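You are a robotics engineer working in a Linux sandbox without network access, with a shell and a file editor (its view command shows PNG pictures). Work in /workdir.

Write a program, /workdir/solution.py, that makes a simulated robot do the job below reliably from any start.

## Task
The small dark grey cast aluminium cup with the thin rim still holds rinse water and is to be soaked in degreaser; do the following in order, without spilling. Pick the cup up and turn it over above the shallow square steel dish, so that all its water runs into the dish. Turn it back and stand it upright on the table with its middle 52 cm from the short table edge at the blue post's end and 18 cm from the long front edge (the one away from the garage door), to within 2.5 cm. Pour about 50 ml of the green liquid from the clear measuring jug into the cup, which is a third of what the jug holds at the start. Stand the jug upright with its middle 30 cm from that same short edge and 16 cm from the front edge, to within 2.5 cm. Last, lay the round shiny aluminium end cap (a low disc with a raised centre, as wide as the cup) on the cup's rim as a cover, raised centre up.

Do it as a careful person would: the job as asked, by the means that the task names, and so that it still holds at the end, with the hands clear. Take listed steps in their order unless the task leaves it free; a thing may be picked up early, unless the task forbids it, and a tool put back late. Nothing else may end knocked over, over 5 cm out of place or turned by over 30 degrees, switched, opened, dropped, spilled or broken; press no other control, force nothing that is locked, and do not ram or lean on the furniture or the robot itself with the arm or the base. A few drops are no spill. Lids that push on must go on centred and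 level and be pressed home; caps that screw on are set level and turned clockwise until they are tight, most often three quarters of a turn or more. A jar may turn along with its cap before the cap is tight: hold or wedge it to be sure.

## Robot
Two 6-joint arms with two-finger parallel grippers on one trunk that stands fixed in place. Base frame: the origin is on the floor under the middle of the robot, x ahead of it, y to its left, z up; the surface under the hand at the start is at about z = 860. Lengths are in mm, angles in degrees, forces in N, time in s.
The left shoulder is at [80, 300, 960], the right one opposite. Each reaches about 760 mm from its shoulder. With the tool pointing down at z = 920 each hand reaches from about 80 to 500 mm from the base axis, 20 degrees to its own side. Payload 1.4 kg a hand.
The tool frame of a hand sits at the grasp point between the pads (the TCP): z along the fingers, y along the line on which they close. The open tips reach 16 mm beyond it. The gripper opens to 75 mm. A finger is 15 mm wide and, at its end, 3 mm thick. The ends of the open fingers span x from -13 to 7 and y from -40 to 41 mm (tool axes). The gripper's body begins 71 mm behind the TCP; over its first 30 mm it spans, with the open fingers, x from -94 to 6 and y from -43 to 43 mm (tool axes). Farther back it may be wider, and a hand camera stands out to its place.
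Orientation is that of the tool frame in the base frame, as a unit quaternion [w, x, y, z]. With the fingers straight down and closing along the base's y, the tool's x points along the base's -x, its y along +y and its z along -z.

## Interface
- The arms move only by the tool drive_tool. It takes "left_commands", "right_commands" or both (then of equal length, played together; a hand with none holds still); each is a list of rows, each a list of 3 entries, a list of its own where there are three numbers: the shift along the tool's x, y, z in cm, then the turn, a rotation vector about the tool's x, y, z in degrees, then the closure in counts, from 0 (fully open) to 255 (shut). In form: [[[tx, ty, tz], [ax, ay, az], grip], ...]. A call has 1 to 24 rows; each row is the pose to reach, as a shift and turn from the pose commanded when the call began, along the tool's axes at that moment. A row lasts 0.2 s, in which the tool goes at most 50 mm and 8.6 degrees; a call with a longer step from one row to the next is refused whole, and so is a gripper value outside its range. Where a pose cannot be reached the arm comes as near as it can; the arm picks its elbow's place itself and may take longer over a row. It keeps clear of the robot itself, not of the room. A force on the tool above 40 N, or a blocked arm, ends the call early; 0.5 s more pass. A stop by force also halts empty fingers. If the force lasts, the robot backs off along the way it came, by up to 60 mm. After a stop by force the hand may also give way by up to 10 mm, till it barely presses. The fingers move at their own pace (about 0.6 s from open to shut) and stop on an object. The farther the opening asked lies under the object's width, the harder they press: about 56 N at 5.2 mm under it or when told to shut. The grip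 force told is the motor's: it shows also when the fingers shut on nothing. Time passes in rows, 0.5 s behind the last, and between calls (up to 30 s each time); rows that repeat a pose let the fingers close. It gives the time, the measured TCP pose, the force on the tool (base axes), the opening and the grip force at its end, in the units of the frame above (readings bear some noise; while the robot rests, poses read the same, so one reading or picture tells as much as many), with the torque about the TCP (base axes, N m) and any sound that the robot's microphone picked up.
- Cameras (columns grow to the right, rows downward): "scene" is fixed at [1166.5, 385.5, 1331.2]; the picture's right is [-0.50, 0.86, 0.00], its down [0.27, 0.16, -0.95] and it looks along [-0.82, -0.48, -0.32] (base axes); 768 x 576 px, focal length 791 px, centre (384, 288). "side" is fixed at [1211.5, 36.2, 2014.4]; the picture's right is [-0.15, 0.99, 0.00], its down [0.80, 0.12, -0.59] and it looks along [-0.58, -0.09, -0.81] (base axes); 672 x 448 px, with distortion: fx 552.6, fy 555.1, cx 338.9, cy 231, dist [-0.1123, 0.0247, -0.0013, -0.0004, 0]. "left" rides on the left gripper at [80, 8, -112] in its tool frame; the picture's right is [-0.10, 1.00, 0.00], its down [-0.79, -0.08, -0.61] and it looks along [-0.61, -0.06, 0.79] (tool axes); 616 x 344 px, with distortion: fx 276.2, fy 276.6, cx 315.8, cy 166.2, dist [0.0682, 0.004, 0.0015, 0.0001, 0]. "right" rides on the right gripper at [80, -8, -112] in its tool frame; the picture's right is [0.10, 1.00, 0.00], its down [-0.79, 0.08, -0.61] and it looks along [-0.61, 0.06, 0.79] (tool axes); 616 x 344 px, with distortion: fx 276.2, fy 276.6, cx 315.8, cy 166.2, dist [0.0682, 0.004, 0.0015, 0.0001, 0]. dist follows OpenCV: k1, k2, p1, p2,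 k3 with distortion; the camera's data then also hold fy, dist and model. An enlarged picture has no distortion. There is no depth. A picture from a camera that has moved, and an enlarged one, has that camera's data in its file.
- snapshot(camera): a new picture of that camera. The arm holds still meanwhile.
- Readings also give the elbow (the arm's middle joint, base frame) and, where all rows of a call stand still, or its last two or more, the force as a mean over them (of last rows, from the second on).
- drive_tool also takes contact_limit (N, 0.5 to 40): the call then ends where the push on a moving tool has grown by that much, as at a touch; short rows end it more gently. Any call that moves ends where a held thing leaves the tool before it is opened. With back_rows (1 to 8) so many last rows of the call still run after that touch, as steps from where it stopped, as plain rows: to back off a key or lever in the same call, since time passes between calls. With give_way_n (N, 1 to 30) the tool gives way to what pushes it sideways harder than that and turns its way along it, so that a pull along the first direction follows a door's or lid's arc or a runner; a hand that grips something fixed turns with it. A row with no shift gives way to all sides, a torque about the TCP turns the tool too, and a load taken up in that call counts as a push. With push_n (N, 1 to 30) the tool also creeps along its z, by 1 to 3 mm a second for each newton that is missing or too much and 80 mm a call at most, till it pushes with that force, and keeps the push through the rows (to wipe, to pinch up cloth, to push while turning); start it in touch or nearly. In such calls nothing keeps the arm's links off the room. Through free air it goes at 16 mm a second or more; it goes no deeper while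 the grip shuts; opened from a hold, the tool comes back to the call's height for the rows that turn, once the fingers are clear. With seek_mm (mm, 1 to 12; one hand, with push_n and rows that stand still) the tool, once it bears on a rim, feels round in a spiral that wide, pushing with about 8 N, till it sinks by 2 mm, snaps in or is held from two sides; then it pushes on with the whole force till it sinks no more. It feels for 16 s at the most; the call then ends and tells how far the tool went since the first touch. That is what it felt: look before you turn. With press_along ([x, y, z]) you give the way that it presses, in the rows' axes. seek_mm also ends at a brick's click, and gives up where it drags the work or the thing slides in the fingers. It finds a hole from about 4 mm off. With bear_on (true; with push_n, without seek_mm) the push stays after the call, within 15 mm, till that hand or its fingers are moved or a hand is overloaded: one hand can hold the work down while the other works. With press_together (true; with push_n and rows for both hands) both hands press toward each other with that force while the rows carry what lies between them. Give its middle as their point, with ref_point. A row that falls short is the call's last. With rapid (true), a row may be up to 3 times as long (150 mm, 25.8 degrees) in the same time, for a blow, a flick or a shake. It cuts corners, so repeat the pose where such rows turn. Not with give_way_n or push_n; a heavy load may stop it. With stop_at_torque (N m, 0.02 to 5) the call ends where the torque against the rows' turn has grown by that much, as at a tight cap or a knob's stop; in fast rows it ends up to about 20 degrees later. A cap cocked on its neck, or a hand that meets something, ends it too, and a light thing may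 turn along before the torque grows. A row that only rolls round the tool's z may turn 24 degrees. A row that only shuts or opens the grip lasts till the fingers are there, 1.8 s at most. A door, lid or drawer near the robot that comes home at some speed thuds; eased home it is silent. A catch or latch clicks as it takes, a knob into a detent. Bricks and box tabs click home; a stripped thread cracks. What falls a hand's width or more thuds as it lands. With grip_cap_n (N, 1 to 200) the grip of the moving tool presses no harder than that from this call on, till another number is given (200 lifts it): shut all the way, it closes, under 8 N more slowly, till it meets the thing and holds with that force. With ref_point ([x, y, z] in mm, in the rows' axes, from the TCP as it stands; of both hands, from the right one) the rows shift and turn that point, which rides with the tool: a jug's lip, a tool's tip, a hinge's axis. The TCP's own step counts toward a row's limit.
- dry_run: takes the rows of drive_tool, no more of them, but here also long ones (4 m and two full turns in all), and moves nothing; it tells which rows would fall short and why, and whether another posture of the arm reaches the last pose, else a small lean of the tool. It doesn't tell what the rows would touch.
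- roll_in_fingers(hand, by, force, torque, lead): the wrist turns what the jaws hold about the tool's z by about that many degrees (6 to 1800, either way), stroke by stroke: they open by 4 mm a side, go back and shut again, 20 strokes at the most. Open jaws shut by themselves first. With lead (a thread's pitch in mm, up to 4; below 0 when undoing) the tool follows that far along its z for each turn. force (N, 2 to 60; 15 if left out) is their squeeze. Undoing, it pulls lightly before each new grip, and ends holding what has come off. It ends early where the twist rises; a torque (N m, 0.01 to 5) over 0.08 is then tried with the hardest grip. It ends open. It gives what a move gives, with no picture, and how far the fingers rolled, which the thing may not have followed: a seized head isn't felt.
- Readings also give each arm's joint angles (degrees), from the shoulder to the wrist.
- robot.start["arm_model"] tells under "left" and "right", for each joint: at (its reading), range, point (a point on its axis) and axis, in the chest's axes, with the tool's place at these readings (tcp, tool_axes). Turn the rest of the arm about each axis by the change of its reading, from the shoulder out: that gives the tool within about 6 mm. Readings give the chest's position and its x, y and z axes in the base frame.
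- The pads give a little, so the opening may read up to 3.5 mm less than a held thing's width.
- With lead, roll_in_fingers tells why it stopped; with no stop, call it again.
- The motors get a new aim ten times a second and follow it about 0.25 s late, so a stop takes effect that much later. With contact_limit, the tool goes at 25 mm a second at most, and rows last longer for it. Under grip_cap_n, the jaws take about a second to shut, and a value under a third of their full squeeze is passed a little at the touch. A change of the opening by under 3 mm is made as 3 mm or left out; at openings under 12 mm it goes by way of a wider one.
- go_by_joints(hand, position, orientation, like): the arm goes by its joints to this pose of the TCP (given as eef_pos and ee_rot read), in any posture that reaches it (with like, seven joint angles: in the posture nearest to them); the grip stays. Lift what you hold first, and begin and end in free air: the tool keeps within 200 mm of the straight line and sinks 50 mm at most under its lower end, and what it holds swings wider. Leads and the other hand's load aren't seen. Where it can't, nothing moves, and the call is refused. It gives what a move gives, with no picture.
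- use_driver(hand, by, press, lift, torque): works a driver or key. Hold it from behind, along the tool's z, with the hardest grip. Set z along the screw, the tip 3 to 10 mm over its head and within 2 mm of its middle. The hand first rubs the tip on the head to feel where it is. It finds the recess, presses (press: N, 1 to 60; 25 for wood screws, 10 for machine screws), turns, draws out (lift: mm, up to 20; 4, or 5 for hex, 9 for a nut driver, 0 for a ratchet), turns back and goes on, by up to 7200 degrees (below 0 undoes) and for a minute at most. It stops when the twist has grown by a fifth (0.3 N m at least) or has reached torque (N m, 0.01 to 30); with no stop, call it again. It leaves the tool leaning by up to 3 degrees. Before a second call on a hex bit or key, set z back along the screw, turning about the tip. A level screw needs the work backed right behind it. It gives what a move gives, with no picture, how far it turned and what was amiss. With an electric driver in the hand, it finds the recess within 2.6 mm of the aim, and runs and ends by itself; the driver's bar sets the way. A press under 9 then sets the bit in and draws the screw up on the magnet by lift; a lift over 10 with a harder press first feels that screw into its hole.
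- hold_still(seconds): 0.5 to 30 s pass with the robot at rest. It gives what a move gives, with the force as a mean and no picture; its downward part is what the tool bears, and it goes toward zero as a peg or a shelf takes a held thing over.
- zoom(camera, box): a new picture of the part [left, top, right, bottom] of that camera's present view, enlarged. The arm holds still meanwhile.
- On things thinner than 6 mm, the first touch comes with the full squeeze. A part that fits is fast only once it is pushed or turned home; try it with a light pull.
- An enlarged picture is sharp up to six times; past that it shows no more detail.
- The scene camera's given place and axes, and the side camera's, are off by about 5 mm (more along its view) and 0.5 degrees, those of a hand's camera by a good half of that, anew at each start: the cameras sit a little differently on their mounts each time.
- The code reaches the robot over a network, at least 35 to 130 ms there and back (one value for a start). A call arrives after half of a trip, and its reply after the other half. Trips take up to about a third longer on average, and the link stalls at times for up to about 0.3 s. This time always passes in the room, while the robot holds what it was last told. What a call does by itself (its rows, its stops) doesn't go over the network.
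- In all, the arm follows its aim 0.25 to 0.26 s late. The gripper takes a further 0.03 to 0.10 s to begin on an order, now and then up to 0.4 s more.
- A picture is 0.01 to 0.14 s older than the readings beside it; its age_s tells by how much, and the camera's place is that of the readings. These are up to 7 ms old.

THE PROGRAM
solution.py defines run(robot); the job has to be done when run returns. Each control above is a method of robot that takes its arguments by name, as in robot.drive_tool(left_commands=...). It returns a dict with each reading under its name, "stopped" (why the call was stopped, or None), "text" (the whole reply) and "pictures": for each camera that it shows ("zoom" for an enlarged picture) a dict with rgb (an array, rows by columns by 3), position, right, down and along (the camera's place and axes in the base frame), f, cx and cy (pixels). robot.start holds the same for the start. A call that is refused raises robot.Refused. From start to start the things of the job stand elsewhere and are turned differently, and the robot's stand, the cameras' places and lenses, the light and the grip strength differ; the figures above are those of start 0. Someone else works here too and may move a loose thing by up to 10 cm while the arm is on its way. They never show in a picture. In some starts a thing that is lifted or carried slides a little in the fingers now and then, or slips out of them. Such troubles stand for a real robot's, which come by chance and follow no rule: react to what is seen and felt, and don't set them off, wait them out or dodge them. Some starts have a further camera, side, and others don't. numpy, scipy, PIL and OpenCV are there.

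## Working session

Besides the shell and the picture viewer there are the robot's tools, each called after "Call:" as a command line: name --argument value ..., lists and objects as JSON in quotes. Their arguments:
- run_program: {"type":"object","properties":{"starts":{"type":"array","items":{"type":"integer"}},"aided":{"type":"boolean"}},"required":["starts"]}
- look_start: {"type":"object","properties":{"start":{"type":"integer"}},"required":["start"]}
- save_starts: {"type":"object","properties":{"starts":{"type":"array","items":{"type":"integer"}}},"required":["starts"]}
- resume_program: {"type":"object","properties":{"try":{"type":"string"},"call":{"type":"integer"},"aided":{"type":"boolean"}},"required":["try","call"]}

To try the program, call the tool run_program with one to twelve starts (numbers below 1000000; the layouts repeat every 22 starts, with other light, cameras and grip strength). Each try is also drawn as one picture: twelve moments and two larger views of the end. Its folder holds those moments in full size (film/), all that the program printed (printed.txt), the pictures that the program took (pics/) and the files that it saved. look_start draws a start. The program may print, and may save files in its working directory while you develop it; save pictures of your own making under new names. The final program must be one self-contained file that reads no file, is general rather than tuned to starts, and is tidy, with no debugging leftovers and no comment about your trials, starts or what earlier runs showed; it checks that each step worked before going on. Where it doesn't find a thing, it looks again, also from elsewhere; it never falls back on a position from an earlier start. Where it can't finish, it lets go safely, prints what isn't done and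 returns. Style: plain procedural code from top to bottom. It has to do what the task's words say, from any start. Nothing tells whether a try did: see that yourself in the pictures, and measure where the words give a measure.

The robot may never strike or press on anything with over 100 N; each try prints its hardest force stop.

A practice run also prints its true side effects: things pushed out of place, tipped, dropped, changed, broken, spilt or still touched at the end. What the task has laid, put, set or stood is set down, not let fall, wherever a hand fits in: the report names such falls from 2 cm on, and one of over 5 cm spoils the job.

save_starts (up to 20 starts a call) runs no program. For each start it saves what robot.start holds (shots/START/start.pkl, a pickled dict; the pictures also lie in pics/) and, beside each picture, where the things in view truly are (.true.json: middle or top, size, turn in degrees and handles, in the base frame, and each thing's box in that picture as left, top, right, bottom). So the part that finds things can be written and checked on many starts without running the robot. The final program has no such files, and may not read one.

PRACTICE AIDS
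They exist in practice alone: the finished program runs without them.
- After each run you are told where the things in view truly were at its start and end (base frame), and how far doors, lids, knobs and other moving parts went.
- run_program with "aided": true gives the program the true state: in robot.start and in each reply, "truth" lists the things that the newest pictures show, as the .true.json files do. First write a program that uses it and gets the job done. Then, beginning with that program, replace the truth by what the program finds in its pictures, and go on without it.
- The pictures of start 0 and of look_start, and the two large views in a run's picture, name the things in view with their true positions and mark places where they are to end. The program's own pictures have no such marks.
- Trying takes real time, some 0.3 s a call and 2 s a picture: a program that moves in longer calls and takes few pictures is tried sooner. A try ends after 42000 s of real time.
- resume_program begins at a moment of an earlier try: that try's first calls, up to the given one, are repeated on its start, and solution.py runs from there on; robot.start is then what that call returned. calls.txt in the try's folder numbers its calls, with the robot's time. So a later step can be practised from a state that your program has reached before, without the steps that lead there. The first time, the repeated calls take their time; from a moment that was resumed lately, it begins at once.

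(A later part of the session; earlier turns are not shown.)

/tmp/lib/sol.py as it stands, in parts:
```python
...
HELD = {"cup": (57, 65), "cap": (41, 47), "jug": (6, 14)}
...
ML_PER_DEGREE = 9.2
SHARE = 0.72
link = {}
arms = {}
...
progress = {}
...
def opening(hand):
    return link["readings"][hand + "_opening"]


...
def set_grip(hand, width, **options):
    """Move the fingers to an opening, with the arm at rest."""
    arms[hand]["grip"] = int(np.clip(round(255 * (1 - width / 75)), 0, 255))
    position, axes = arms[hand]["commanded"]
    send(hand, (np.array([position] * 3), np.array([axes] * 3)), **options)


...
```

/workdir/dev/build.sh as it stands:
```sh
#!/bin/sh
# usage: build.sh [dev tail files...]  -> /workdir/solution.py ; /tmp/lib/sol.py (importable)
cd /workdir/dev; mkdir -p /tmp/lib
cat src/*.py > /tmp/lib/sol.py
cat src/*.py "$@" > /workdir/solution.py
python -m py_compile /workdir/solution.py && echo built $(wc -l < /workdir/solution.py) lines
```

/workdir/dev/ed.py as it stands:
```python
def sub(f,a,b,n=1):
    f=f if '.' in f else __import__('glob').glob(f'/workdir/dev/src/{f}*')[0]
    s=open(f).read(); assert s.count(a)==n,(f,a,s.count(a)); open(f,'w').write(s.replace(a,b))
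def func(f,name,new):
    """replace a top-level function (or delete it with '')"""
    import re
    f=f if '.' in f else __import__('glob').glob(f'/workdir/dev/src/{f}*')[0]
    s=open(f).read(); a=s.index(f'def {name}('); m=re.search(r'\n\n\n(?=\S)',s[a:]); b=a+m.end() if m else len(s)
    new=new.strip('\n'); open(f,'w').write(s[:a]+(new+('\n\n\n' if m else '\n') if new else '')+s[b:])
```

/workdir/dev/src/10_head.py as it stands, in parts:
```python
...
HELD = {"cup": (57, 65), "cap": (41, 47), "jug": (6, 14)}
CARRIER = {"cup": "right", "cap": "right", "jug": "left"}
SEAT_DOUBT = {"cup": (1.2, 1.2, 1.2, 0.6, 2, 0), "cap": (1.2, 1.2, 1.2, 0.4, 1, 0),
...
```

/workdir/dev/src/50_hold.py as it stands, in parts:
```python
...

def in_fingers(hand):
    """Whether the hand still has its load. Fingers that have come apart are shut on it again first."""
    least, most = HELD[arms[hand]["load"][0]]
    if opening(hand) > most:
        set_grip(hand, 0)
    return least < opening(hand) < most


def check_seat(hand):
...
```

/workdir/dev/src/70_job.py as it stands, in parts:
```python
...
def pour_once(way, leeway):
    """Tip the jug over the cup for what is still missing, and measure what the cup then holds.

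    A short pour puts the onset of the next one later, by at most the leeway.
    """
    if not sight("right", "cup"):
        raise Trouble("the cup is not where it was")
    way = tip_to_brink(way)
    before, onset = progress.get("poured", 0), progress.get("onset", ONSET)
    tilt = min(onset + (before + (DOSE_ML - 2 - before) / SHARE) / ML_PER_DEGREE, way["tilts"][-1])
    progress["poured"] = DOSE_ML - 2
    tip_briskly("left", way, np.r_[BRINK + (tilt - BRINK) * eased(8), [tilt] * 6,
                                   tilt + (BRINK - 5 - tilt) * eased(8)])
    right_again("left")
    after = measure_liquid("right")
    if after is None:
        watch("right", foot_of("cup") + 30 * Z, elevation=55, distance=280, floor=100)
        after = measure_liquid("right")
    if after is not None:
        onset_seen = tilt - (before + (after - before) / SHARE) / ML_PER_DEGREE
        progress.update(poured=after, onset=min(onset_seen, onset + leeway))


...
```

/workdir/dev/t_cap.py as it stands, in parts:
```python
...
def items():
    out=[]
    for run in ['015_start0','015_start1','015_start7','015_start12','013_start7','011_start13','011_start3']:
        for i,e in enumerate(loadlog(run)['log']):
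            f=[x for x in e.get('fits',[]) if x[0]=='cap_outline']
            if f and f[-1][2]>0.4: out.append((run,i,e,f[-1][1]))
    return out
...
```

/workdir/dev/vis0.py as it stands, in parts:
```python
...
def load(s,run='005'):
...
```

View /tmp/a.png

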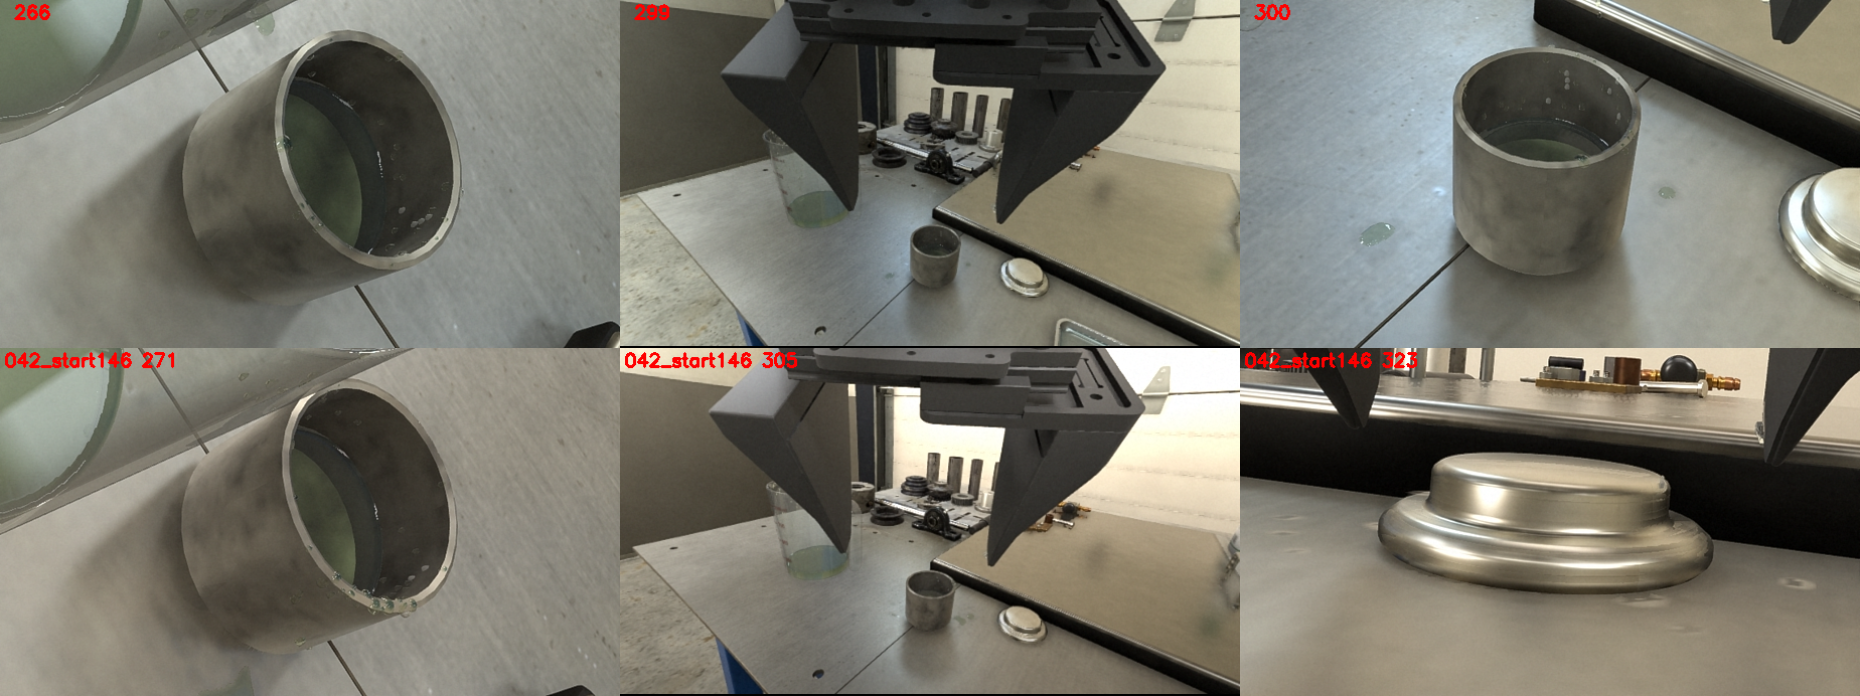

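```bash
cd /workdir/dev; python - <<'E'
from ed import *
func('50','in_fingers','''
def in_fingers(hand):
    """Whether the hand still has its load. Fingers that have lost their squeeze are shut again first."""
    if link["readings"][hand + "_finger_force"] < LEAST_SQUEEZE:
        set_grip(hand, 0)
    least, most = HELD[arms[hand]["load"][0]]
    return least < opening(hand) < most
''')
sub('10','CARRIER = {','LEAST_SQUEEZE = 10.0\nCARRIER = {')
sub('70','''    if after is not None:
        onset_seen = tilt - (before + (after - before) / SHARE) / ML_PER_DEGREE
        progress.update(poured=after, onset=min(onset_seen, onset + leeway))
''','''    if after is None:
        print("The level in the cup cannot be seen, so the amount is only reckoned from the jug's tilt.")
        return
    onset_seen = tilt - (before + (after - before) / SHARE) / ML_PER_DEGREE
    progress.update(poured=after, onset=min(onset_seen, onset + leeway))
''')
E
cat src/30_see.py; grep -h "finger_force\| open " ../runs/0[23]*/dev.txt | head -3 | cut -c1-200
```

```text
# ---------------------------------------------------------------- pictures

def camera_pose(picture):
    axes = np.array([picture["right"], picture["down"], picture["along"]]).T
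    return np.array(picture["position"], float), Rotation.from_matrix(axes).as_matrix()


def eye_pose(shot, errors=None):
    """The camera's true pose when the picture was taken."""
    errors = errors_of(shot["hand"]) if errors is None else errors
    mount = shifted(arms[shot["hand"]]["mount"], errors[..., 6:9])
    return compose(corrected(shot["hand"], shot["tool"], errors), mount)


def pixels(shot, points):
    """Where points given in the camera's frame show in the picture."""
    depth = np.maximum(points[..., 2], 1)
    x, y = points[..., 0] / depth, points[..., 1] / depth
    if "dist" in shot:
        k1, k2, p1, p2, k3 = shot["dist"]
        r2 = np.minimum(x * x + y * y, 4)
        gain = 1 + r2 * (k1 + r2 * (k2 + r2 * k3))
        x, y = (x * gain + 2 * p1 * x * y + p2 * (r2 + 2 * x * x),
                y * gain + 2 * p2 * x * y + p1 * (r2 + 2 * y * y))
    return np.stack([shot["cx"] + shot["f"] * x, shot["cy"] + shot.get("fy", shot["f"]) * y], -1)


def project(shot, points):
    position, axes = eye_pose(shot)
    return pixels(shot, (points - position) @ axes)


def rays(shot, places):
    """Unit vectors, in the camera's frame, through places in the picture."""
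    flat = (places - [shot["cx"], shot["cy"]]) / [shot["f"], shot.get("fy", shot["f"])]
    if "dist" in shot:
        flat = cv2.undistortPoints(flat[:, None], np.eye(3), np.asarray(shot["dist"], float))[:, 0]
    return unit(np.c_[flat, np.ones(len(flat))])


def sample(image, places):
    """An image's values at many places; zero outside it."""
    flat = np.clip(places - 0.5, -9, 9000).astype(np.float32).reshape(-1, places.shape[-2], 2)
    values = cv2.remap(image, flat[..., 0], flat[..., 1], cv2.INTER_LINEAR)
    return values.reshape(places.shape[:-1] + image.shape[2:])


def past_fingers(picture, hand, width):
    """A mask that is 1 where a hand, opened so wide, does not hide its camera's view."""
    position, axes = shifted(arms[hand]["mount"], errors_of(hand)[6:9])
    profile = [(16, -6, 4), (-15, -27, 9), (-36, -48, 16), (-58, -94, 27), (-72, -94, 27)]
    blocks = [[(x, y, z) for x in (-94, 12) for y in (-50, 50) for z in (-58, -100)]]
    for side in (-1, 1):
        for pair in zip(profile, profile[1:]):
            blocks.append([(x, side * y, z) for z, back, thick in pair
                           for x in (back, 8) for y in (width / 2, width / 2 + thick)])
    mask = np.ones(picture["rgb"].shape[:2], np.float32)
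    for block in blocks:
        corners = pixels(picture, (np.array(block, float) - position) @ axes)
        cv2.fillConvexPoly(mask, cv2.convexHull(corners.astype(np.int32)), 0)
    return mask


def open_view(shot):
    """A mask that is 1 where nothing of the robot hides the view."""
    mask = past_fingers(shot, shot["hand"], shot["opening"])
    position, axes = eye_pose(shot)
    for centre, radius in zip((shot["other arm"][0] - position) @ axes, shot["other arm"][1]):
        if centre[2] > 0.5 * length(centre):
            place = np.clip(pixels(shot, centre), -9000, 9000).astype(int).tolist()
            cv2.circle(mask, place, int(radius * shot["f"] / centre[2]), 0, -1)
    for points in shot.get("screens", ()):
        cv2.fillConvexPoly(mask, cv2.convexHull(project(shot, points).astype(np.int32)), 0)
    size = 2 * int(shot["f"] / 90) + 1
    return cv2.erode(mask, np.ones((size, size), np.uint8))


def shoot(hand, box=None):
    """A new picture from a hand camera, or an enlarged part of one."""
    if box is None:
        picture = link["robot"].snapshot(camera=hand)["pictures"][hand]
    else:
        picture = link["robot"].zoom(camera=hand, box=box)["pictures"]["zoom"]
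    tool = compose(camera_pose(picture), inverse(arms[hand]["mount"]))
    other = arm_balls(OTHER[hand], true_pose(OTHER[hand]), opening(OTHER[hand]))
    return {**picture, "hand": hand, "tool": tool, "opening": opening(hand), "other arm": other, "fields": {}}


def enlarge(shot, points, margin):
    """An enlarged picture of some points, or the picture itself if they are out of view."""
    places, size = project(shot, points), shot["rgb"].shape[1::-1]
    extra = margin * shot["f"] / length(points.mean(0) - eye_pose(shot)[0])
    low, high = np.clip(places.min(0) - extra, 0, size), np.clip(places.max(0) + extra, 0, size)
    if (high - low).min() < 20:
        return shot
    return shoot(shot["hand"], [int(value) for value in (*low, *high)])


def edge_field(shot, blur, masked=True):
    """Per pixel: the doubled direction of the edge times its strength, the strength, the mask."""
    if (blur, masked) not in shot["fields"]:
        image = cv2.GaussianBlur(np.log(shot["rgb"].astype(np.float32) + 30), (0, 0), blur)
        gx, gy = cv2.Sobel(image, -1, 1, 0) * blur / 8, cv2.Sobel(image, -1, 0, 1) * blur / 8
        a, b = (gx * gx - gy * gy).mean(2), 2 * (gx * gy).mean(2)
        power = np.hypot(a, b) + 1e-12
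        mask = open_view(shot) if masked else np.ones_like(power)
        strength = mask * np.sqrt(power) / (np.sqrt(power) + 0.012) * power / (power + 9e-6)
        field = np.dstack([strength * a / power, strength * b / power, strength, mask])
        shot["fields"][blur, masked] = field.astype(np.float32)
    return shot["fields"][blur, masked]


def support(shot, outline, pose, blur, masked=True):
    """How well an outline lies on edges, at poses in the camera's frame; also how much is in view."""
    turned = np.swapaxes(pose[1], -1, -2)
    points = pose[0][..., None, :] + outline[:, :3] @ turned
    places = pixels(shot, points)
    along = unit(pixels(shot, points + outline[:, 3:] @ turned) - places)
    a, b, strength, seen = np.moveaxis(sample(edge_field(shot, blur, masked), places), -1, 0)
    u, v = along[..., 0], along[..., 1]
    agreement = np.maximum(-(a * (u * u - v * v) + 2 * b * u * v) / (strength + 1e-6), 0)
    return (strength * (agreement ** 4 - 0.19) / 0.81).mean(-1), seen.mean(-1)


def maximise(score, doubt, tries, rounds=12):
    """Cross-entropy search round zero. The score is told whether the search is still coarse."""
    random = np.random.default_rng(0)
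    centre = best = np.zeros(len(doubt))
    spread = np.diag(np.asarray(doubt, float) ** 2)
    for step in range(rounds):
        samples = random.multivariate_normal(centre, spread, tries, method="eigh", check_valid="ignore")
        samples[0] = best
        elite = samples[np.argsort(-score(samples, centre, step < rounds // 3))[:max(12, tries // 14)]]
        best, centre = elite[0], elite[:4].mean(0)
        spread = 0.2 * spread + 0.8 * (elite - centre).T @ (elite - centre) / len(elite)
    return best


def fit(shot, shape, pose, doubt, tries=1000, masked=True, pivot=(0, 0, 0)):
    """Fit an outline near a pose, with so much doubt in its shift (base axes) and turn (own axes).

    Gives the pose, the support of the part in view and the share that is in view.
    """
    eye = eye_pose(shot)
    fine = 1.2 if shot["f"] > 400 else 0.8

    def moved(change):
        return shifted(swung(pose, pose[1] @ turn(change[..., 3:]), pivot), change[..., :3])

    def judge(change, centre, blur):
        outline = shape(compose(inverse(moved(centre)), eye)[0])
        total, seen = support(shot, outline, compose(inverse(eye), moved(change)), blur, masked)
        return total / (seen + 0.05) * 1.05, seen

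    def score(change, centre, coarse):
        value, seen = judge(change, centre, 2.5 * fine if coarse else fine)
        return value * np.sqrt(seen) - 0.004 * ((change / np.maximum(doubt, 1e-6)) ** 2).sum(-1)

    best = maximise(score, doubt, tries)
    value, seen = judge(best[None], best, fine)
    return moved(best), value[0], seen[0]


def better(*fits):
    return max(fits, key=lambda result: result[1])


# ---------------------------------------------------------------- outlines
# An outline is a list of points with their tangents, as seen from an eye in the thing's frame.

def curve(points):
    return np.c_[points, unit(np.gradient(points, axis=0))]


def stroke(start, end, count):
    return curve(np.linspace(start, end, count))


def ring(eye, radius, height, count, first=-180, last=180):
    """Part of a level circle; its angles count from the side that faces the eye."""
    angles = azimuth_of(eye) + first + (np.arange(count) + 0.5) * (last - first) / count
    return np.c_[radius * level(angles) + height * Z, level(angles + 90)]


def flanks(eye, low, high, count):
    """The two side lines of a cone between two (radius, height) pairs."""
    radius = low[0] + (high[0] - low[0]) * (eye[2] - low[1]) / (high[1] - low[1])
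    half = np.degrees(np.arccos(np.clip(radius / length(eye[:2]), -1, 1)))
    sides = level(azimuth_of(eye) + np.array([half, -half]))
    return np.vstack([stroke(low[0] * s + low[1] * Z, high[0] * s + high[1] * Z, count) for s in sides])


def wall_outline(eye):
    lean = np.clip(np.arctan2(eye[2] - 5, length(eye[:2])), 0, None)
    heel = (31, 10) if 7 * np.sin(lean) > 10 * np.cos(lean) else (24, 0.3)
    return np.vstack([flanks(eye, (31, 12), (31, 54), 12), ring(eye, *heel, 10, -55, 55)])


def cup_outline(eye):
    if eye[2] < 60:
        return np.vstack([wall_outline(eye), ring(eye, 31, 54.7, 22, -75, 75)])
    return np.vstack([wall_outline(eye), ring(eye, 31, 54.7, 36), ring(eye, 28, 55, 36)])


def rounded_edge(eye, radius, height, bend, count, first, last):
    """The outer contour of a level ring that has that outer radius and a round section."""
    outward = level(azimuth_of(eye) + np.linspace(first, last, count))
    out, up = outward @ eye - (radius - bend), eye[2] - height
    slope = (np.arctan2(up, out) - np.arccos(np.minimum(bend / np.hypot(out, up), 1)))[:, None]
    return curve((radius - bend + bend * np.cos(slope)) * outward + (height + bend * np.sin(slope)) * Z)


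def cap_outline(eye):
    return np.vstack([rounded_edge(eye, 31, 4, 3.8, 44, -112, 112),
                      rounded_edge(eye, 22.3, 13.4, 1.8, 26, 85, 275),
                      ring(eye, 23, 8.2, 20, -85, 85), flanks(eye, (22.3, 9.5), (22.3, 12), 3)])


def dish_outline(eye):
    side = np.vstack([stroke([59, -46, 12], [59, 46, 12], 14),
                      curve([47, 47, 12] + 12 * level(np.array([20.0, 45, 70])))])
    return np.vstack([np.c_[side[:, :3] @ quarter, side[:, 3:] @ quarter]
                      for quarter in about(Z, [0, 90, 180, 270])])


def handle_outline(eye):
    bend = np.radians(np.linspace(15, 90, 6))
    spine = curve(np.vstack([np.linspace([-93.7, 0, 36], [-96.8, 0, 113], 16),
                             np.c_[-76.8 - 20 * np.cos(bend), 0 * bend, 113 + 20 * np.sin(bend)],
                             [[-66, 0, 133]]]))
    normal = np.cross(spine[:, 3:], spine[:, :3] - eye)
    flat = np.cross(spine[:, 3:], Y)
    u, v = 5.6 * (normal * flat).sum(1)[:, None], 11 * normal[:, 1:2]
    side = np.c_[(5.6 * u * flat + 11 * v * Y) / np.hypot(u, v), 0 * flat]
    return np.vstack([spine + side, spine - side])


def plain_jug_outline(eye):
    angles = np.arange(-180.0, 180, 6)
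    rim = curve((59.6 + 10.5 * np.exp(-(angles / 20) ** 2))[:, None] * level(angles) + 145 * Z)
    walls = [flanks(eye, (50.9, 5), (57.75, 105), 20), flanks(eye, (48.5, 5), (55.35, 105), 10),
             ring(eye, 50.6, 0.5, 20, -80, 80), ring(eye, 48.6, 3.6, 12, -75, 75)]
    return JUG_SHRINK * np.vstack(walls + [rim, handle_outline(eye)])


def jug_outline(eye):
    arcs = itertools.cycle([level(SCALE_SIDE + np.array(ends)) for ends in ((-7, 0, 7), (-7, -1))])
    marks = [curve((50.6 + 0.0685 * z) * arc + (z + side) * Z)
             for z, arc in zip(SCALE_MARKS, arcs) for side in (-0.9, 0.9)]
    return np.vstack([JUG_SHRINK * np.vstack(marks), plain_jug_outline(eye)])


def finger_outline(eye):
    lines = [((7, 40.9, 14), (7.1, 45.6, -12), 10), ((-4.4, 37.5, 14), (-31.6, 37.5, -22), 10),
             ((5.5, 37.5, 16), (-3.4, 37.5, 16), 4), ((7, 38.5, 16), (7, 40.5, 16), 3)]
    return np.vstack([stroke(np.multiply(start, [1, side, 1]), np.multiply(end, [1, side, 1]), count)
                      for start, end, count in lines for side in (-1, 1)])


OUTLINES = {"cup": cup_outline, "cap": cap_outline, "dish": dish_outline, "jug": jug_outline}


# ---------------------------------------------------------------- learning the arms' errors

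def learn(rows, surprise, noise):
    """Kalman update: rows @ (change of the unknowns) = surprise, with that noise covariance."""
    cov = belief["cov"]
    gain = cov @ rows.T @ np.linalg.inv(rows @ cov @ rows.T + noise)
    cov = cov - gain @ rows @ cov
    belief.update(mean=belief["mean"] + gain @ surprise, cov=(cov + cov.T) / 2)


def loosen(hand, doubt):
    belief["cov"][SLOTS[hand], SLOTS[hand]] += np.diag(np.asarray(doubt, float) ** 2)


def sensitivity(shot, point):
    """How a point that rides with the camera shifts, and the camera turns, with each unknown."""
    errors = errors_of(shot["hand"])
    eye, nudged = eye_pose(shot), eye_pose(shot, errors + 0.1 * np.eye(12))
    rows = np.zeros((6, len(belief["mean"])))
    rows[:3, SLOTS[shot["hand"]]] = (nudged[0] + nudged[1] @ (eye[1].T @ (point - eye[0])) - point).T
    rows[3:, SLOTS[shot["hand"]]] = turn_vector(nudged[1] @ eye[1].T).T
    return rows[:3] / 0.1, rows[3:] / 0.1


def straight_lines(shot):
    """Per straight edge in view: the normal of its plane of sight, its middle ray, its length."""
    grey = cv2.cvtColor(shot["rgb"], cv2.COLOR_RGB2GRAY)
    found = cv2.createLineSegmentDetector(cv2.LSD_REFINE_STD, 0.8).detect(grey)[0]
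    ends = np.zeros((0, 2, 2)) if found is None else found.reshape(-1, 2, 2).astype(float) + 0.5
    sizes = length(ends[:, 1] - ends[:, 0])
    if (sizes > 15).sum() < 4:
        return np.zeros((0, 3)), np.zeros((0, 3)), np.zeros(0)
    kept = (sizes > 15) & (sample(open_view(shot), ends.mean(1)) > 0.5)
    first, second = rays(shot, ends[:, 0])[kept], rays(shot, ends[:, 1])[kept]
    return unit(np.cross(first, second)), unit(first + second), sizes[kept]


def line_doubt(sizes):
    return np.hypot(np.radians(0.25), 0.5 / sizes * np.sqrt(20 / sizes))


def square_up_roughly(shots):
    """Find the turn of the camera that makes most lines in like views run along the room's axes."""
    steps = np.arange(-14.0, 15)
    swings = np.stack(np.meshgrid(steps, steps, steps), -1).reshape(-1, 3)
    votes = -((swings / 5) ** 2).sum(1)
    for shot in shots:
        normals, _, sizes = straight_lines(shot)
        tool = corrected(shot["hand"], shot["tool"], errors_of(shot["hand"]))[1]
        miss = np.abs(tool @ turn(swings) @ tool.T @ eye_pose(shot)[1] @ normals.T).min(1)
        votes += np.exp(-0.5 * (miss / np.hypot(line_doubt(sizes), 0.012)) ** 2) @ np.sqrt(sizes)
    learn(sensitivity(shots[-1], shots[-1]["tool"][0])[1], tool @ swings[votes.argmax()], 0.4 * np.eye(3))


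def square_up(shot):
    """Refine the arm's errors from the lines that run along the room's axes."""
    loosen(shot["hand"], ARM_DRIFT)
    normals, middles, sizes = straight_lines(shot)
    axes = eye_pose(shot)[1]
    rows = sensitivity(shot, shot["tool"][0])[1]
    prior = np.linalg.inv(rows @ belief["cov"] @ rows.T + 0.1 * np.eye(3))
    swing = np.zeros(3)
    for width in (5, 4, 3, 2, 2, 1.5, 1.5, 1.5):
        turned = (turn(swing) @ axes).T
        nearest = np.eye(3)[np.abs(normals @ turned).argmin(1)]
        miss = (normals @ turned * nearest).sum(1)
        doubt = line_doubt(sizes) * np.sqrt(1 - np.minimum((middles @ turned * nearest).sum(1) ** 2, 0.8))
        weight = 1 / doubt ** 2 / (1 + (miss / (width * doubt)) ** 2) ** 2
        slope = np.radians(np.cross(normals @ turned, nearest))
        evidence = (slope.T * weight) @ slope
        pull = (slope.T * weight) @ (slope @ swing - miss)
        swing = np.linalg.solve(evidence + prior, pull)
    noise = np.linalg.inv(evidence + 1e-3 * np.eye(3))
    learn(rows, noise @ pull, 2 * noise + 0.02 * np.eye(3))


def look(hand):
    shot = shoot(hand)
    square_up(shot)
    return shot


def learn_mount(shots):
    """Find where the camera sits on its mount from where the open fingers show."""
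    hand = shots[0]["hand"]
    steady = np.median([shot["rgb"] for shot in shots], axis=0).astype(np.uint8)
    shot = dict(shots[0], rgb=steady, fields={})
    tool = corrected(hand, shot["tool"], errors_of(hand))
    expected = shifted(tool, tool[1] @ FINGER_BIAS)
    pose, quality, _ = fit(shot, finger_outline, expected, [4, 4, 4, 0, 0, 0], 1500, masked=False)
    if quality > 0.5:
        rows = np.zeros((3, len(belief["mean"])))
        rows[:, SLOTS[hand]] = np.eye(12)[6:9]
        learn(rows, tool[1].T @ (expected[0] - pose[0]), np.eye(3))


def forget(name, foot):
    """Start a thing's place anew: it is about there, but not tied to anything else."""
    slot = SLOTS[name]
    belief["cov"][slot, :] = belief["cov"][:, slot] = 0
    belief["cov"][slot, slot] = 100.0 ** 2 * np.eye(2)
    belief["mean"][slot] = foot[:2]


def learn_place(name, shot, pose):
    """Take in a sighting of a thing that stands on the table."""
    sight = pose[0] - eye_pose(shot)[0]
    noise = (0.3 + 0.004 * length(sight)) ** 2 * np.eye(3) + 0.012 ** 2 * np.outer(sight, sight)
    rows = sensitivity(shot, pose[0])[0]
    rows[:2, SLOTS[name]] = -np.eye(2)
    surprise = foot_of(name) - pose[0]
    moved = surprise @ np.linalg.solve(rows @ belief["cov"] @ rows.T + noise, surprise) > 12
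    if moved or name not in headings:
        forget(name, pose[0])
    learn(rows, foot_of(name) - pose[0], noise)
    headings[name] = azimuth_of(pose[1][:, 0])
[89 114.9] at46 open 61.20 tilt 47 est 46.04 centre in tool [9.6, 1.0, 0.2] handle  z 910.00 yaw -68.00
[89 114.9]  right tcp [501.2, -130.6, 911.2] err [-0.5, -0.4, 1.3] [0.1, -0.1, 0.0] slack [-0.2, -0.3, -0.8, -0.8, 0.8, 0.1] F [-3.3, -0.7, -3.1] T [-0.07, -0.02, -0.03] open 61.20 57.00
[26 36.5] GRIP 54 6 corner [1.8, 1.3, 7.1] open 43.70
```

```bash
cd /workdir/dev; python - <<'E'
import pickle,glob,collections
F=collections.defaultdict(list)
for p in sorted(glob.glob('/workdir/runs/03*/log.pkl')):
    for e in pickle.load(open(p,'rb'))['log']:
        for h,a in e['state']['arms'].items():
            if a['load']: F[a['load'][0]].append(e['state']['readings'][h+'_finger_force'])
for n,v in F.items(): print(n,len(v),sorted(v)[:4],max(v))
E
./build.sh; cp -r src keep/src_043; cp ../solution.py keep/solution_043.py; awk 'length>112' ../solution.py | wc -l; diff keep/solution_042.py ../solution.py
```

```text
cup 348 [46.0, 46.0, 46.0, 46.0] 60.4
jug 506 [49.3, 49.3, 49.4, 49.5] 60.8
cap 292 [49.6, 49.6, 49.8, 49.8] 60.3
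built 1734 lines
0
72a73
> LEAST_SQUEEZE = 10.0
1192,1194c1193,1194
<     """Whether the hand still has its load. Fingers that have come apart are shut on it again first."""
<     least, most = HELD[arms[hand]["load"][0]]
<     if opening(hand) > most:
---
>     """Whether the hand still has its load. Fingers that have lost their squeeze are shut again first."""
>     if link["readings"][hand + "_finger_force"] < LEAST_SQUEEZE:
1195a1196
>     least, most = HELD[arms[hand]["load"][0]]
1573,1575c1574,1578
<     if after is not None:
<         onset_seen = tilt - (before + (after - before) / SHARE) / ML_PER_DEGREE
<         progress.update(poured=after, onset=min(onset_seen, onset + leeway))
---
>     if after is None:
>         print("The level in the cup cannot be seen, so the amount is only reckoned from the jug's tilt.")
>         return
>     onset_seen = tilt - (before + (after - before) / SHARE) / ML_PER_DEGREE
>     progress.update(poured=after, onset=min(onset_seen, onset + leeway))
```

Call:
run_program --starts '[148,149,150,151,152,153,154,155,156,157,158,159]'

```text
start 148: the program ran to its end; ended at 514 s after 333 calls; force stops 0; side effects: none; picture: runs/043_start148/film.png
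truly, at the start (base frame, mm): cast filter bowl middle [580.0, -137.0, 888.0], turned -56.0 degrees; square weighing dish middle [561.0, -284.0, 866.0], turned -143.0 degrees; table front strip top [625.0, -270.0, 860.0], turned -90.0 degrees; measuring jug middle [647.0, 309.0, 932.0], turned -90.0 degrees; round bearing end cap middle [703.0, -187.0, 868.0], turned 160.0 degrees; steel spur gear middle [825.0, -405.0, 874.0], turned -90.0 degrees; set-screw shaft collar middle [800.0, -480.0, 867.0], turned -90.0 degrees
truly, at the end (base frame, mm): cast filter bowl middle [675.0, 5.0, 888.0], turned -47.0 degrees; square weighing dish middle [561.0, -284.0, 866.0], turned -143.0 degrees; table front strip top [625.0, -270.0, 860.0], turned -90.0 degrees; measuring jug middle [658.0, 217.0, 932.0], turned -91.0 degrees; round bearing end cap middle [673.0, 4.0, 923.0], turned -174.0 degrees
truly, parts that move: bearing inner ring turns from 0 (shut) to 360 (open) degrees: 0 at the start, 0 to 0 on the way, 0 at the end; short puller jaw turns from -4 (shut) to 45 (open) degrees: -0 at the start, -0 to -0 on the way, -0 at the end; long puller jaw turns from -4 (shut) to 45 (open) degrees: -0 at the start, -0 to -0 on the way, -0 at the end
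Done. The cup holds about 53 ml.

start 149: the program ran to its end; ended at 486 s after 330 calls; force stops 0; side effects: none; picture: runs/043_start149/film.png
truly, at the start (base frame, mm): cast filter bowl middle [563.0, -43.0, 888.0], turned 137.0 degrees; square weighing dish middle [500.0, -335.0, 866.0], turned -44.0 degrees; table front strip top [575.0, -320.0, 860.0], turned -90.0 degrees; measuring jug middle [565.0, 120.0, 932.0], turned -90.0 degrees; round bearing end cap middle [623.0, -165.0, 868.0], turned -129.0 degrees; steel spur gear middle [775.0, -455.0, 874.0], turned -90.0 degrees; set-screw shaft collar middle [750.0, -530.0, 867.0], turned -90.0 degrees
truly, at the end (base frame, mm): cast filter bowl middle [623.0, -51.0, 888.0], turned 133.0 degrees; square weighing dish middle [500.0, -335.0, 866.0], turned -45.0 degrees; table front strip top [575.0, -320.0, 860.0], turned -90.0 degrees; measuring jug middle [603.0, 167.0, 932.0], turned -90.0 degrees; round bearing end cap middle [624.0, -52.0, 923.0], turned -117.0 degrees
truly, parts that move: bearing inner ring turns from 0 (shut) to 360 (open) degrees: 0 at the start, 0 to 0 on the way, 0 at the end; long puller jaw turns from -4 (shut) to 45 (open) degrees: -0 at the start, -0 to -0 on the way, -0 at the end; short puller jaw turns from -4 (shut) to 45 (open) degrees: -0 at the start, -0 to -0 on the way, -0 at the end
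Trouble: the cap is not where it was.
Done. The cup holds about 46 ml.

start 150: the program ran to its end; ended at 401 s after 260 calls; force stops 0; side effects: none; picture: runs/043_start150/film.png
truly, at the start (base frame, mm): cast filter bowl middle [454.0, 32.0, 888.0], turned 93.0 degrees; square weighing dish middle [443.0, -198.0, 866.0], turned 92.0 degrees; table front strip top [475.0, -220.0, 860.0], turned -90.0 degrees; measuring jug middle [584.0, 296.0, 932.0], turned -90.0 degrees; round bearing end cap middle [492.0, -52.0, 868.0], turned -165.0 degrees; dark v-belt sheave middle [754.0, 352.0, 872.0], turned -90.0 degrees; set-screw shaft collar middle [650.0, -430.0, 867.0], turned -90.0 degrees; steel spur gear middle [675.0, -355.0, 874.0], turned -90.0 degrees; bearing inner ring middle [771.0, 213.0, 892.0], turned to 0.0 degrees (shut 0.0, open 360.0); black pillow block bearing middle [773.0, 213.0, 893.0], turned -90.0 degrees; split coupling cover middle [760.0, 476.0, 892.0], turned -90.0 degrees; polished stepped shaft middle [822.0, 327.0, 873.0], turned -90.0 degrees; tin with rust-guard oil middle [665.0, -545.0, 882.0], turned -90.0 degrees
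truly, at the end (base frame, mm): cast filter bowl middle [520.0, 51.0, 888.0], turned 89.0 degrees; square weighing dish middle [443.0, -198.0, 866.0], turned 92.0 degrees; table front strip top [475.0, -220.0, 860.0], turned -90.0 degrees; measuring jug middle [506.0, 266.0, 932.0], turned -90.0 degrees; round bearing end cap middle [518.0, 51.0, 923.0], turned -157.0 degrees; set-screw shaft collar middle [650.0, -430.0, 867.0], turned -90.0 degrees; steel spur gear middle [675.0, -355.0, 874.0], turned -90.0 degrees
truly, parts that move: bearing inner ring turns from 0 (shut) to 360 (open) degrees: 0 at the start, 0 to 0 on the way, 0 at the end; long puller jaw turns from -4 (shut) to 45 (open) degrees: -0 at the start, -0 to -0 on the way, -0 at the end; short puller jaw turns from -4 (shut) to 45 (open) degrees: -0 at the start, -0 to -0 on the way, -0 at the end; puller forcing screw turns from 0 (shut) to 6912 (open) degrees: 1440 at the start, 1440 to 1440 on the way, 1440 at the end
Done. The cup holds about 47 ml.

start 151: the program ran to its end; ended at 688 s after 412 calls; force stops 0; side effects: none; picture: runs/043_start151/film.png
truly, at the start (base frame, mm): cast filter bowl middle [555.0, 41.0, 888.0], turned 117.0 degrees; square weighing dish middle [498.0, -251.0, 866.0], turned -81.0 degrees; table front strip top [575.0, -270.0, 860.0], turned -90.0 degrees; measuring jug middle [665.0, 257.0, 932.0], turned -90.0 degrees; round bearing end cap middle [690.0, -100.0, 868.0], turned -90.0 degrees; steel spur gear middle [775.0, -405.0, 874.0], turned -90.0 degrees; set-screw shaft collar middle [750.0, -480.0, 867.0], turned -90.0 degrees
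truly, at the end (base frame, mm): cast filter bowl middle [624.0, -3.0, 888.0], turned 110.0 degrees; square weighing dish middle [498.0, -251.0, 866.0], turned -81.0 degrees; table front strip top [575.0, -270.0, 860.0], turned -90.0 degrees; measuring jug middle [600.0, 207.0, 932.0], turned -88.0 degrees; round bearing end cap middle [624.0, -3.0, 923.0], turned -79.0 degrees
truly, parts that move: bearing inner ring turns from 0 (shut) to 360 (open) degrees: 0 at the start, 0 to 0 on the way, 0 at the end; long puller jaw turns from -4 (shut) to 45 (open) degrees: -0 at the start, -0 to -0 on the way, -0 at the end; short puller jaw turns from -4 (shut) to 45 (open) degrees: -0 at the start, -0 to -0 on the way, -0 at the end; puller forcing screw turns from 0 (shut) to 6912 (open) degrees: 1440 at the start, 1440 to 1440 on the way, 1440 at the end
Trouble: the jug does not sit well in the fingers.
Done. The cup holds about 49 ml.

start 152: the program ran to its end; ended at 655 s after 405 calls; force stops 0; side effects: none; picture: runs/043_start152/film.png
truly, at the start (base frame, mm): cast filter bowl middle [428.0, -127.0, 888.0], turned -75.0 degrees; square weighing dish middle [509.0, -300.0, 866.0], turned -5.0 degrees; table front strip top [525.0, -320.0, 860.0], turned -90.0 degrees; measuring jug middle [512.0, 88.0, 932.0], turned -90.0 degrees; round bearing end cap middle [640.0, -150.0, 868.0], turned -90.0 degrees; steel spur gear middle [725.0, -455.0, 874.0], turned -90.0 degrees; set-screw shaft collar middle [700.0, -530.0, 867.0], turned -90.0 degrees; dark v-belt sheave middle [804.0, 252.0, 872.0], turned -90.0 degrees; split coupling cover middle [810.0, 376.0, 892.0], turned -90.0 degrees; scrubbing brush middle [815.0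, -465.0, 877.0], turned -8.0 degrees
truly, at the end (base frame, mm): cast filter bowl middle [573.0, -47.0, 888.0], turned -29.0 degrees; square weighing dish middle [509.0, -300.0, 866.0], turned -5.0 degrees; table front strip top [525.0, -320.0, 860.0], turned -90.0 degrees; measuring jug middle [554.0, 167.0, 932.0], turned -104.0 degrees; round bearing end cap middle [573.0, -47.0, 923.0], turned -78.0 degrees
truly, parts that move: bearing inner ring turns from 0 (shut) to 360 (open) degrees: 0 at the start, 0 to 0 on the way, 0 at the end; long puller jaw turns from -4 (shut) to 45 (open) degrees: -0 at the start, -0 to -0 on the way, -0 at the end; short puller jaw turns from -4 (shut) to 45 (open) degrees: -0 at the start, -0 to -0 on the way, -0 at the end
Trouble: the jug does not sit well in the fingers.
Done. The cup holds about 47 ml.

start 153: the program ran to its end; ended at 429 s after 267 calls; force stops 0; side effects: none; picture: runs/043_start153/film.png
truly, at the start (base frame, mm): cast filter bowl middle [426.0, -23.0, 888.0], turned 103.0 degrees; square weighing dish middle [523.0, -321.0, 866.0], turned 49.0 degrees; table front strip top [525.0, -270.0, 860.0], turned -90.0 degrees; measuring jug middle [556.0, 311.0, 932.0], turned -90.0 degrees; round bearing end cap middle [578.0, -88.0, 868.0], turned -5.0 degrees; steel spur gear middle [725.0, -405.0, 874.0], turned -90.0 degrees; set-screw shaft collar middle [700.0, -480.0, 867.0], turned -90.0 degrees; dark v-belt sheave middle [804.0, 302.0, 872.0], turned -90.0 degrees; split coupling cover middle [810.0, 426.0, 892.0], turned -90.0 degrees; tin with rust-guard oil middle [715.0, -595.0, 882.0], turned -90.0 degrees; scrubbing brush middle [815.0, -415.0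, 877.0], turned -8.0 degrees; bearing inner ring middle [821.0, 163.0, 892.0], turned to 0.0 degrees (shut 0.0, open 360.0); black pillow block bearing middle [823.0, 163.0, 893.0], turned -90.0 degrees
truly, at the end (base frame, mm): cast filter bowl middle [569.0, -3.0, 888.0], turned 102.0 degrees; square weighing dish middle [523.0, -321.0, 866.0], turned 49.0 degrees; table front strip top [525.0, -270.0, 860.0], turned -90.0 degrees; measuring jug middle [554.0, 213.0, 932.0], turned -91.0 degrees; round bearing end cap middle [569.0, -3.0, 923.0], turned -8.0 degrees
truly, parts that move: bearing inner ring turns from 0 (shut) to 360 (open) degrees: 0 at the start, 0 to 0 on the way, 0 at the end; grease gun nozzle slides from 0 (shut) to 14 (open) mm: -0 at the start, -0 to -0 on the way, -0 at the end; long puller jaw turns from -4 (shut) to 45 (open) degrees: -0 at the start, -0 to -0 on the way, -0 at the end; short puller jaw turns from -4 (shut) to 45 (open) degrees: -0 at the start, -0 to -0 on the way, -0 at the end
Done. The cup holds about 52 ml.

start 154: the program ran to its end; ended at 594 s after 383 calls; force stops 0; side effects: none; picture: runs/043_start154/film.png
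truly, at the start (base frame, mm): cast filter bowl middle [614.0, -58.0, 888.0], turned 128.0 degrees; square weighing dish middle [522.0, -298.0, 866.0], turned -68.0 degrees; table front strip top [525.0, -320.0, 860.0], turned -90.0 degrees; measuring jug middle [578.0, 94.0, 932.0], turned -90.0 degrees; round bearing end cap middle [640.0, -150.0, 868.0], turned -90.0 degrees; steel spur gear middle [725.0, -455.0, 874.0], turned -90.0 degrees; set-screw shaft collar middle [700.0, -530.0, 867.0], turned -90.0 degrees; dark v-belt sheave middle [804.0, 252.0, 872.0], turned -90.0 degrees; split coupling cover middle [810.0, 376.0, 892.0], turned -90.0 degrees; scrubbing brush middle [815.0, -465.0, 877.0], turned -8.0 degrees
truly, at the end (base frame, mm): cast filter bowl middle [574.0, -53.0, 888.0], turned 102.0 degrees; square weighing dish middle [522.0, -298.0, 866.0], turned -68.0 degrees; table front strip top [525.0, -320.0, 860.0], turned -90.0 degrees; measuring jug middle [556.0, 161.0, 932.0], turned -90.0 degrees; round bearing end cap middle [571.0, -53.0, 923.0], turned -79.0 degrees
truly, parts that move: bearing inner ring turns from 0 (shut) to 360 (open) degrees: 0 at the start, 0 to 0 on the way, 0 at the end; long puller jaw turns from -4 (shut) to 45 (open) degrees: -0 at the start, -0 to -0 on the way, -0 at the end; short puller jaw turns from -4 (shut) to 45 (open) degrees: -0 at the start, -0 to -0 on the way, -0 at the end
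Trouble: the right arm stopped: stopped in row 8 (right hand): the held thing left the tool; the commanded pose is now the measured one.
Done. The cup holds about 49 ml.

start 155: the program ran to its end; ended at 688 s after 430 calls; force stops 0; side effects: none; picture: runs/043_start155/film.png
truly, at the start (base frame, mm): cast filter bowl middle [587.0, 103.0, 888.0], turned -75.0 degrees; square weighing dish middle [452.0, -132.0, 866.0], turned 89.0 degrees; table front strip top [525.0, -220.0, 860.0], turned -90.0 degrees; measuring jug middle [575.0, 340.0, 932.0], turned -90.0 degrees; round bearing end cap middle [595.0, -173.0, 868.0], turned 159.0 degrees; set-screw shaft collar middle [700.0, -430.0, 867.0], turned -90.0 degrees; steel spur gear middle [725.0, -355.0, 874.0], turned -90.0 degrees; tin with rust-guard oil middle [715.0, -545.0, 882.0], turned -90.0 degrees; dark v-belt sheave middle [804.0, 352.0, 872.0], turned -90.0 degrees; scrubbing brush middle [815.0, -365.0, 877.0], turned -8.0 degrees; bearing inner ring middle [821.0, 213.0, 892.0], turned to 0.0 degrees (shut 0.0, open 360.0); black pillow block bearing middle [823.0, 213.0, 893.0], turned -90.0 degrees; push-type grease gun middle [822.0, -455.0, 879.0], turned 2.0 degrees
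truly, at the end (base frame, mm): cast filter bowl middle [568.0, 49.0, 888.0], turned -79.0 degrees; square weighing dish middle [452.0, -132.0, 866.0], turned 89.0 degrees; table front strip top [525.0, -220.0, 860.0], turned -90.0 degrees; measuring jug middle [554.0, 271.0, 932.0], turned -89.0 degrees; round bearing end cap middle [567.0, 50.0, 923.0], turned -180.0 degrees
truly, parts that move: bearing inner ring turns from 0 (shut) to 360 (open) degrees: 0 at the start, 0 to 0 on the way, 0 at the end; long puller jaw turns from -4 (shut) to 45 (open) degrees: -0 at the start, -0 to -0 on the way, -0 at the end; short puller jaw turns from -4 (shut) to 45 (open) degrees: -0 at the start, -0 to -0 on the way, -0 at the end; grease gun nozzle slides from 0 (shut) to 14 (open) mm: -0 at the start, -0 to -0 on the way, -0 at the end
Trouble: the left arm stopped: left hand out of reach, approached as far as the arm can.
Trouble: the left arm stopped: left hand out of reach, approached as far as the arm can.
Done. The cup holds about 47 ml.

start 156: the program ran to its end; ended at 431 s after 283 calls; force stops 0; side effects: none; picture: runs/043_start156/film.png
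truly, at the start (base frame, mm): cast filter bowl middle [459.0, 46.0, 888.0], turned -15.0 degrees; square weighing dish middle [452.0, -201.0, 866.0], turned 3.0 degrees; table front strip top [525.0, -270.0, 860.0], turned -90.0 degrees; measuring jug middle [628.0, 225.0, 932.0], turned -90.0 degrees; round bearing end cap middle [611.0, -160.0, 868.0], turned -121.0 degrees; dark v-belt sheave middle [804.0, 302.0, 872.0], turned -90.0 degrees; steel spur gear middle [725.0, -405.0, 874.0], turned -90.0 degrees; set-screw shaft collar middle [700.0, -480.0, 867.0], turned -90.0 degrees; split coupling cover middle [810.0, 426.0, 892.0], turned -90.0 degrees; bearing inner ring middle [821.0, 163.0, 892.0], turned to 0.0 degrees (shut 0.0, open 360.0); black pillow block bearing middle [823.0, 163.0, 893.0], turned -90.0 degrees
truly, at the end (base frame, mm): cast filter bowl middle [574.0, -2.0, 888.0], turned -22.0 degrees; square weighing dish middle [452.0, -201.0, 866.0], turned 3.0 degrees; table front strip top [525.0, -270.0, 860.0], turned -90.0 degrees; measuring jug middle [557.0, 212.0, 932.0], turned -92.0 degrees; round bearing end cap middle [574.0, -2.0, 923.0], turned -105.0 degrees
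truly, parts that move: bearing inner ring turns from 0 (shut) to 360 (open) degrees: 0 at the start, 0 to 0 on the way, 0 at the end; long puller jaw turns from -4 (shut) to 45 (open) degrees: -0 at the start, -0 to -0 on the way, -0 at the end; short puller jaw turns from -4 (shut) to 45 (open) degrees: -0 at the start, -0 to -0 on the way, -0 at the end; puller forcing screw turns from 0 (shut) to 6912 (open) degrees: 1440 at the start, 1440 to 1440 on the way, 1440 at the end
Done. The cup holds about 55 ml.

start 157: the program ran to its end; ended at 527 s after 332 calls; force stops 0; side effects: none; picture: runs/043_start157/film.png
truly, at the start (base frame, mm): cast filter bowl middle [558.0, 13.0, 888.0], turned -92.0 degrees; square weighing dish middle [458.0, -187.0, 866.0], turned -40.0 degrees; table front strip top [475.0, -270.0, 860.0], turned -90.0 degrees; measuring jug middle [488.0, 287.0, 932.0], turned -90.0 degrees; round bearing end cap middle [590.0, -100.0, 868.0], turned -90.0 degrees; steel spur gear middle [675.0, -405.0, 874.0], turned -90.0 degrees; set-screw shaft collar middle [650.0, -480.0, 867.0], turned -90.0 degrees; scrubbing brush middle [765.0, -415.0, 877.0], turned -8.0 degrees; tin with rust-guard oil middle [665.0, -595.0, 882.0], turned -90.0 degrees; push-type grease gun middle [772.0, -505.0, 879.0], turned 2.0 degrees; dark v-belt sheave middle [754.0, 302.0, 872.0], turned -90.0 degrees
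truly, at the end (base frame, mm): cast filter bowl middle [522.0, 0.0, 888.0], turned -92.0 degrees; square weighing dish middle [458.0, -187.0, 866.0], turned -40.0 degrees; table front strip top [475.0, -270.0, 860.0], turned -90.0 degrees; measuring jug middle [504.0, 207.0, 932.0], turned -91.0 degrees; round bearing end cap middle [522.0, -2.0, 923.0], turned -78.0 degrees; set-screw shaft collar middle [650.0, -480.0, 867.0], turned -90.0 degrees
truly, parts that move: bearing inner ring turns from 0 (shut) to 360 (open) degrees: 0 at the start, 0 to 0 on the way, 0 at the end; short puller jaw turns from -4 (shut) to 45 (open) degrees: -0 at the start, -0 to -0 on the way, -0 at the end; long puller jaw turns from -4 (shut) to 45 (open) degrees: -0 at the start, -0 to -0 on the way, -0 at the end
Trouble: the dish is not where it was.
Done. The cup holds about 47 ml.

start 158: the program ran to its end; ended at 408 s after 272 calls; force stops 0; side effects: none; picture: runs/043_start158/film.png
truly, at the start (base frame, mm): cast filter bowl middle [504.0, -13.0, 888.0], turned -24.0 degrees; square weighing dish middle [498.0, -253.0, 866.0], turned 97.0 degrees; table front strip top [475.0, -220.0, 860.0], turned -90.0 degrees; measuring jug middle [599.0, 336.0, 932.0], turned -90.0 degrees; round bearing end cap middle [590.0, -50.0, 868.0], turned -90.0 degrees; steel spur gear middle [675.0, -355.0, 874.0], turned -90.0 degrees; set-screw shaft collar middle [650.0, -430.0, 867.0], turned -90.0 degrees; dark v-belt sheave middle [754.0, 352.0, 872.0], turned -90.0 degrees; tin with rust-guard oil middle [665.0, -545.0, 882.0], turned -90.0 degrees; scrubbing brush middle [765.0, -365.0, 877.0], turned -8.0 degrees; bearing inner ring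 middle [771.0, 213.0, 892.0], turned to 0.0 degrees (shut 0.0, open 360.0); black pillow block bearing middle [773.0, 213.0, 893.0], turned -90.0 degrees; push-type grease gun middle [772.0, -455.0, 879.0], turned 2.0 degrees; split coupling cover middle [760.0, 476.0, 892.0], turned -90.0 degrees; polished stepped shaft middle [822.0, 327.0, 873.0], turned -90.0 degrees
truly, at the end (base frame, mm): cast filter bowl middle [518.0, 52.0, 888.0], turned -19.0 degrees; square weighing dish middle [498.0, -253.0, 866.0], turned 97.0 degrees; table front strip top [475.0, -220.0, 860.0], turned -90.0 degrees; measuring jug middle [505.0, 258.0, 932.0], turned -90.0 degrees; round bearing end cap middle [518.0, 50.0, 923.0], turned -78.0 degrees; set-screw shaft collar middle [650.0, -430.0, 867.0], turned -90.0 degrees; steel spur gear middle [675.0, -355.0, 874.0], turned -90.0 degrees
truly, parts that move: bearing inner ring turns from 0 (shut) to 360 (open) degrees: 0 at the start, 0 to 0 on the way, 0 at the end; long puller jaw turns from -4 (shut) to 45 (open) degrees: -0 at the start, -0 to -0 on the way, -0 at the end; short puller jaw turns from -4 (shut) to 45 (open) degrees: -0 at the start, -0 to -0 on the way, -0 at the end; puller forcing screw turns from 0 (shut) to 6912 (open) degrees: 1440 at the start, 1440 to 1440 on the way, 1440 at the end
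Done. The cup holds about 50 ml.

start 159: the program ran to its end; ended at 421 s after 282 calls; force stops 0; side effects: none; picture: runs/043_start159/film.png
truly, at the start (base frame, mm): cast filter bowl middle [489.0, -40.0, 888.0], turned 76.0 degrees; square weighing dish middle [477.0, -182.0, 866.0], turned -62.0 degrees; table front strip top [525.0, -270.0, 860.0], turned -90.0 degrees; measuring jug middle [536.0, 221.0, 932.0], turned -90.0 degrees; round bearing end cap middle [621.0, -154.0, 868.0], turned -6.0 degrees; steel spur gear middle [725.0, -405.0, 874.0], turned -90.0 degrees; set-screw shaft collar middle [700.0, -480.0, 867.0], turned -90.0 degrees; tin with rust-guard oil middle [715.0, -595.0, 882.0], turned -90.0 degrees; scrubbing brush middle [815.0, -415.0, 877.0], turned -8.0 degrees
truly, at the end (base frame, mm): cast filter bowl middle [569.0, 0.0, 888.0], turned 75.0 degrees; square weighing dish middle [477.0, -182.0, 866.0], turned -62.0 degrees; table front strip top [525.0, -270.0, 860.0], turned -90.0 degrees; measuring jug middle [556.0, 219.0, 932.0], turned -91.0 degrees; round bearing end cap middle [569.0, 1.0, 923.0], turned 9.0 degrees
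truly, parts that move: bearing inner ring turns from 0 (shut) to 360 (open) degrees: 0 at the start, 0 to 0 on the way, 0 at the end; long puller jaw turns from -4 (shut) to 45 (open) degrees: -0 at the start, -0 to -0 on the way, -0 at the end; short puller jaw turns from -4 (shut) to 45 (open) degrees: -0 at the start, -0 to -0 on the way, -0 at the end
Done. The cup holds about 55 ml.
```

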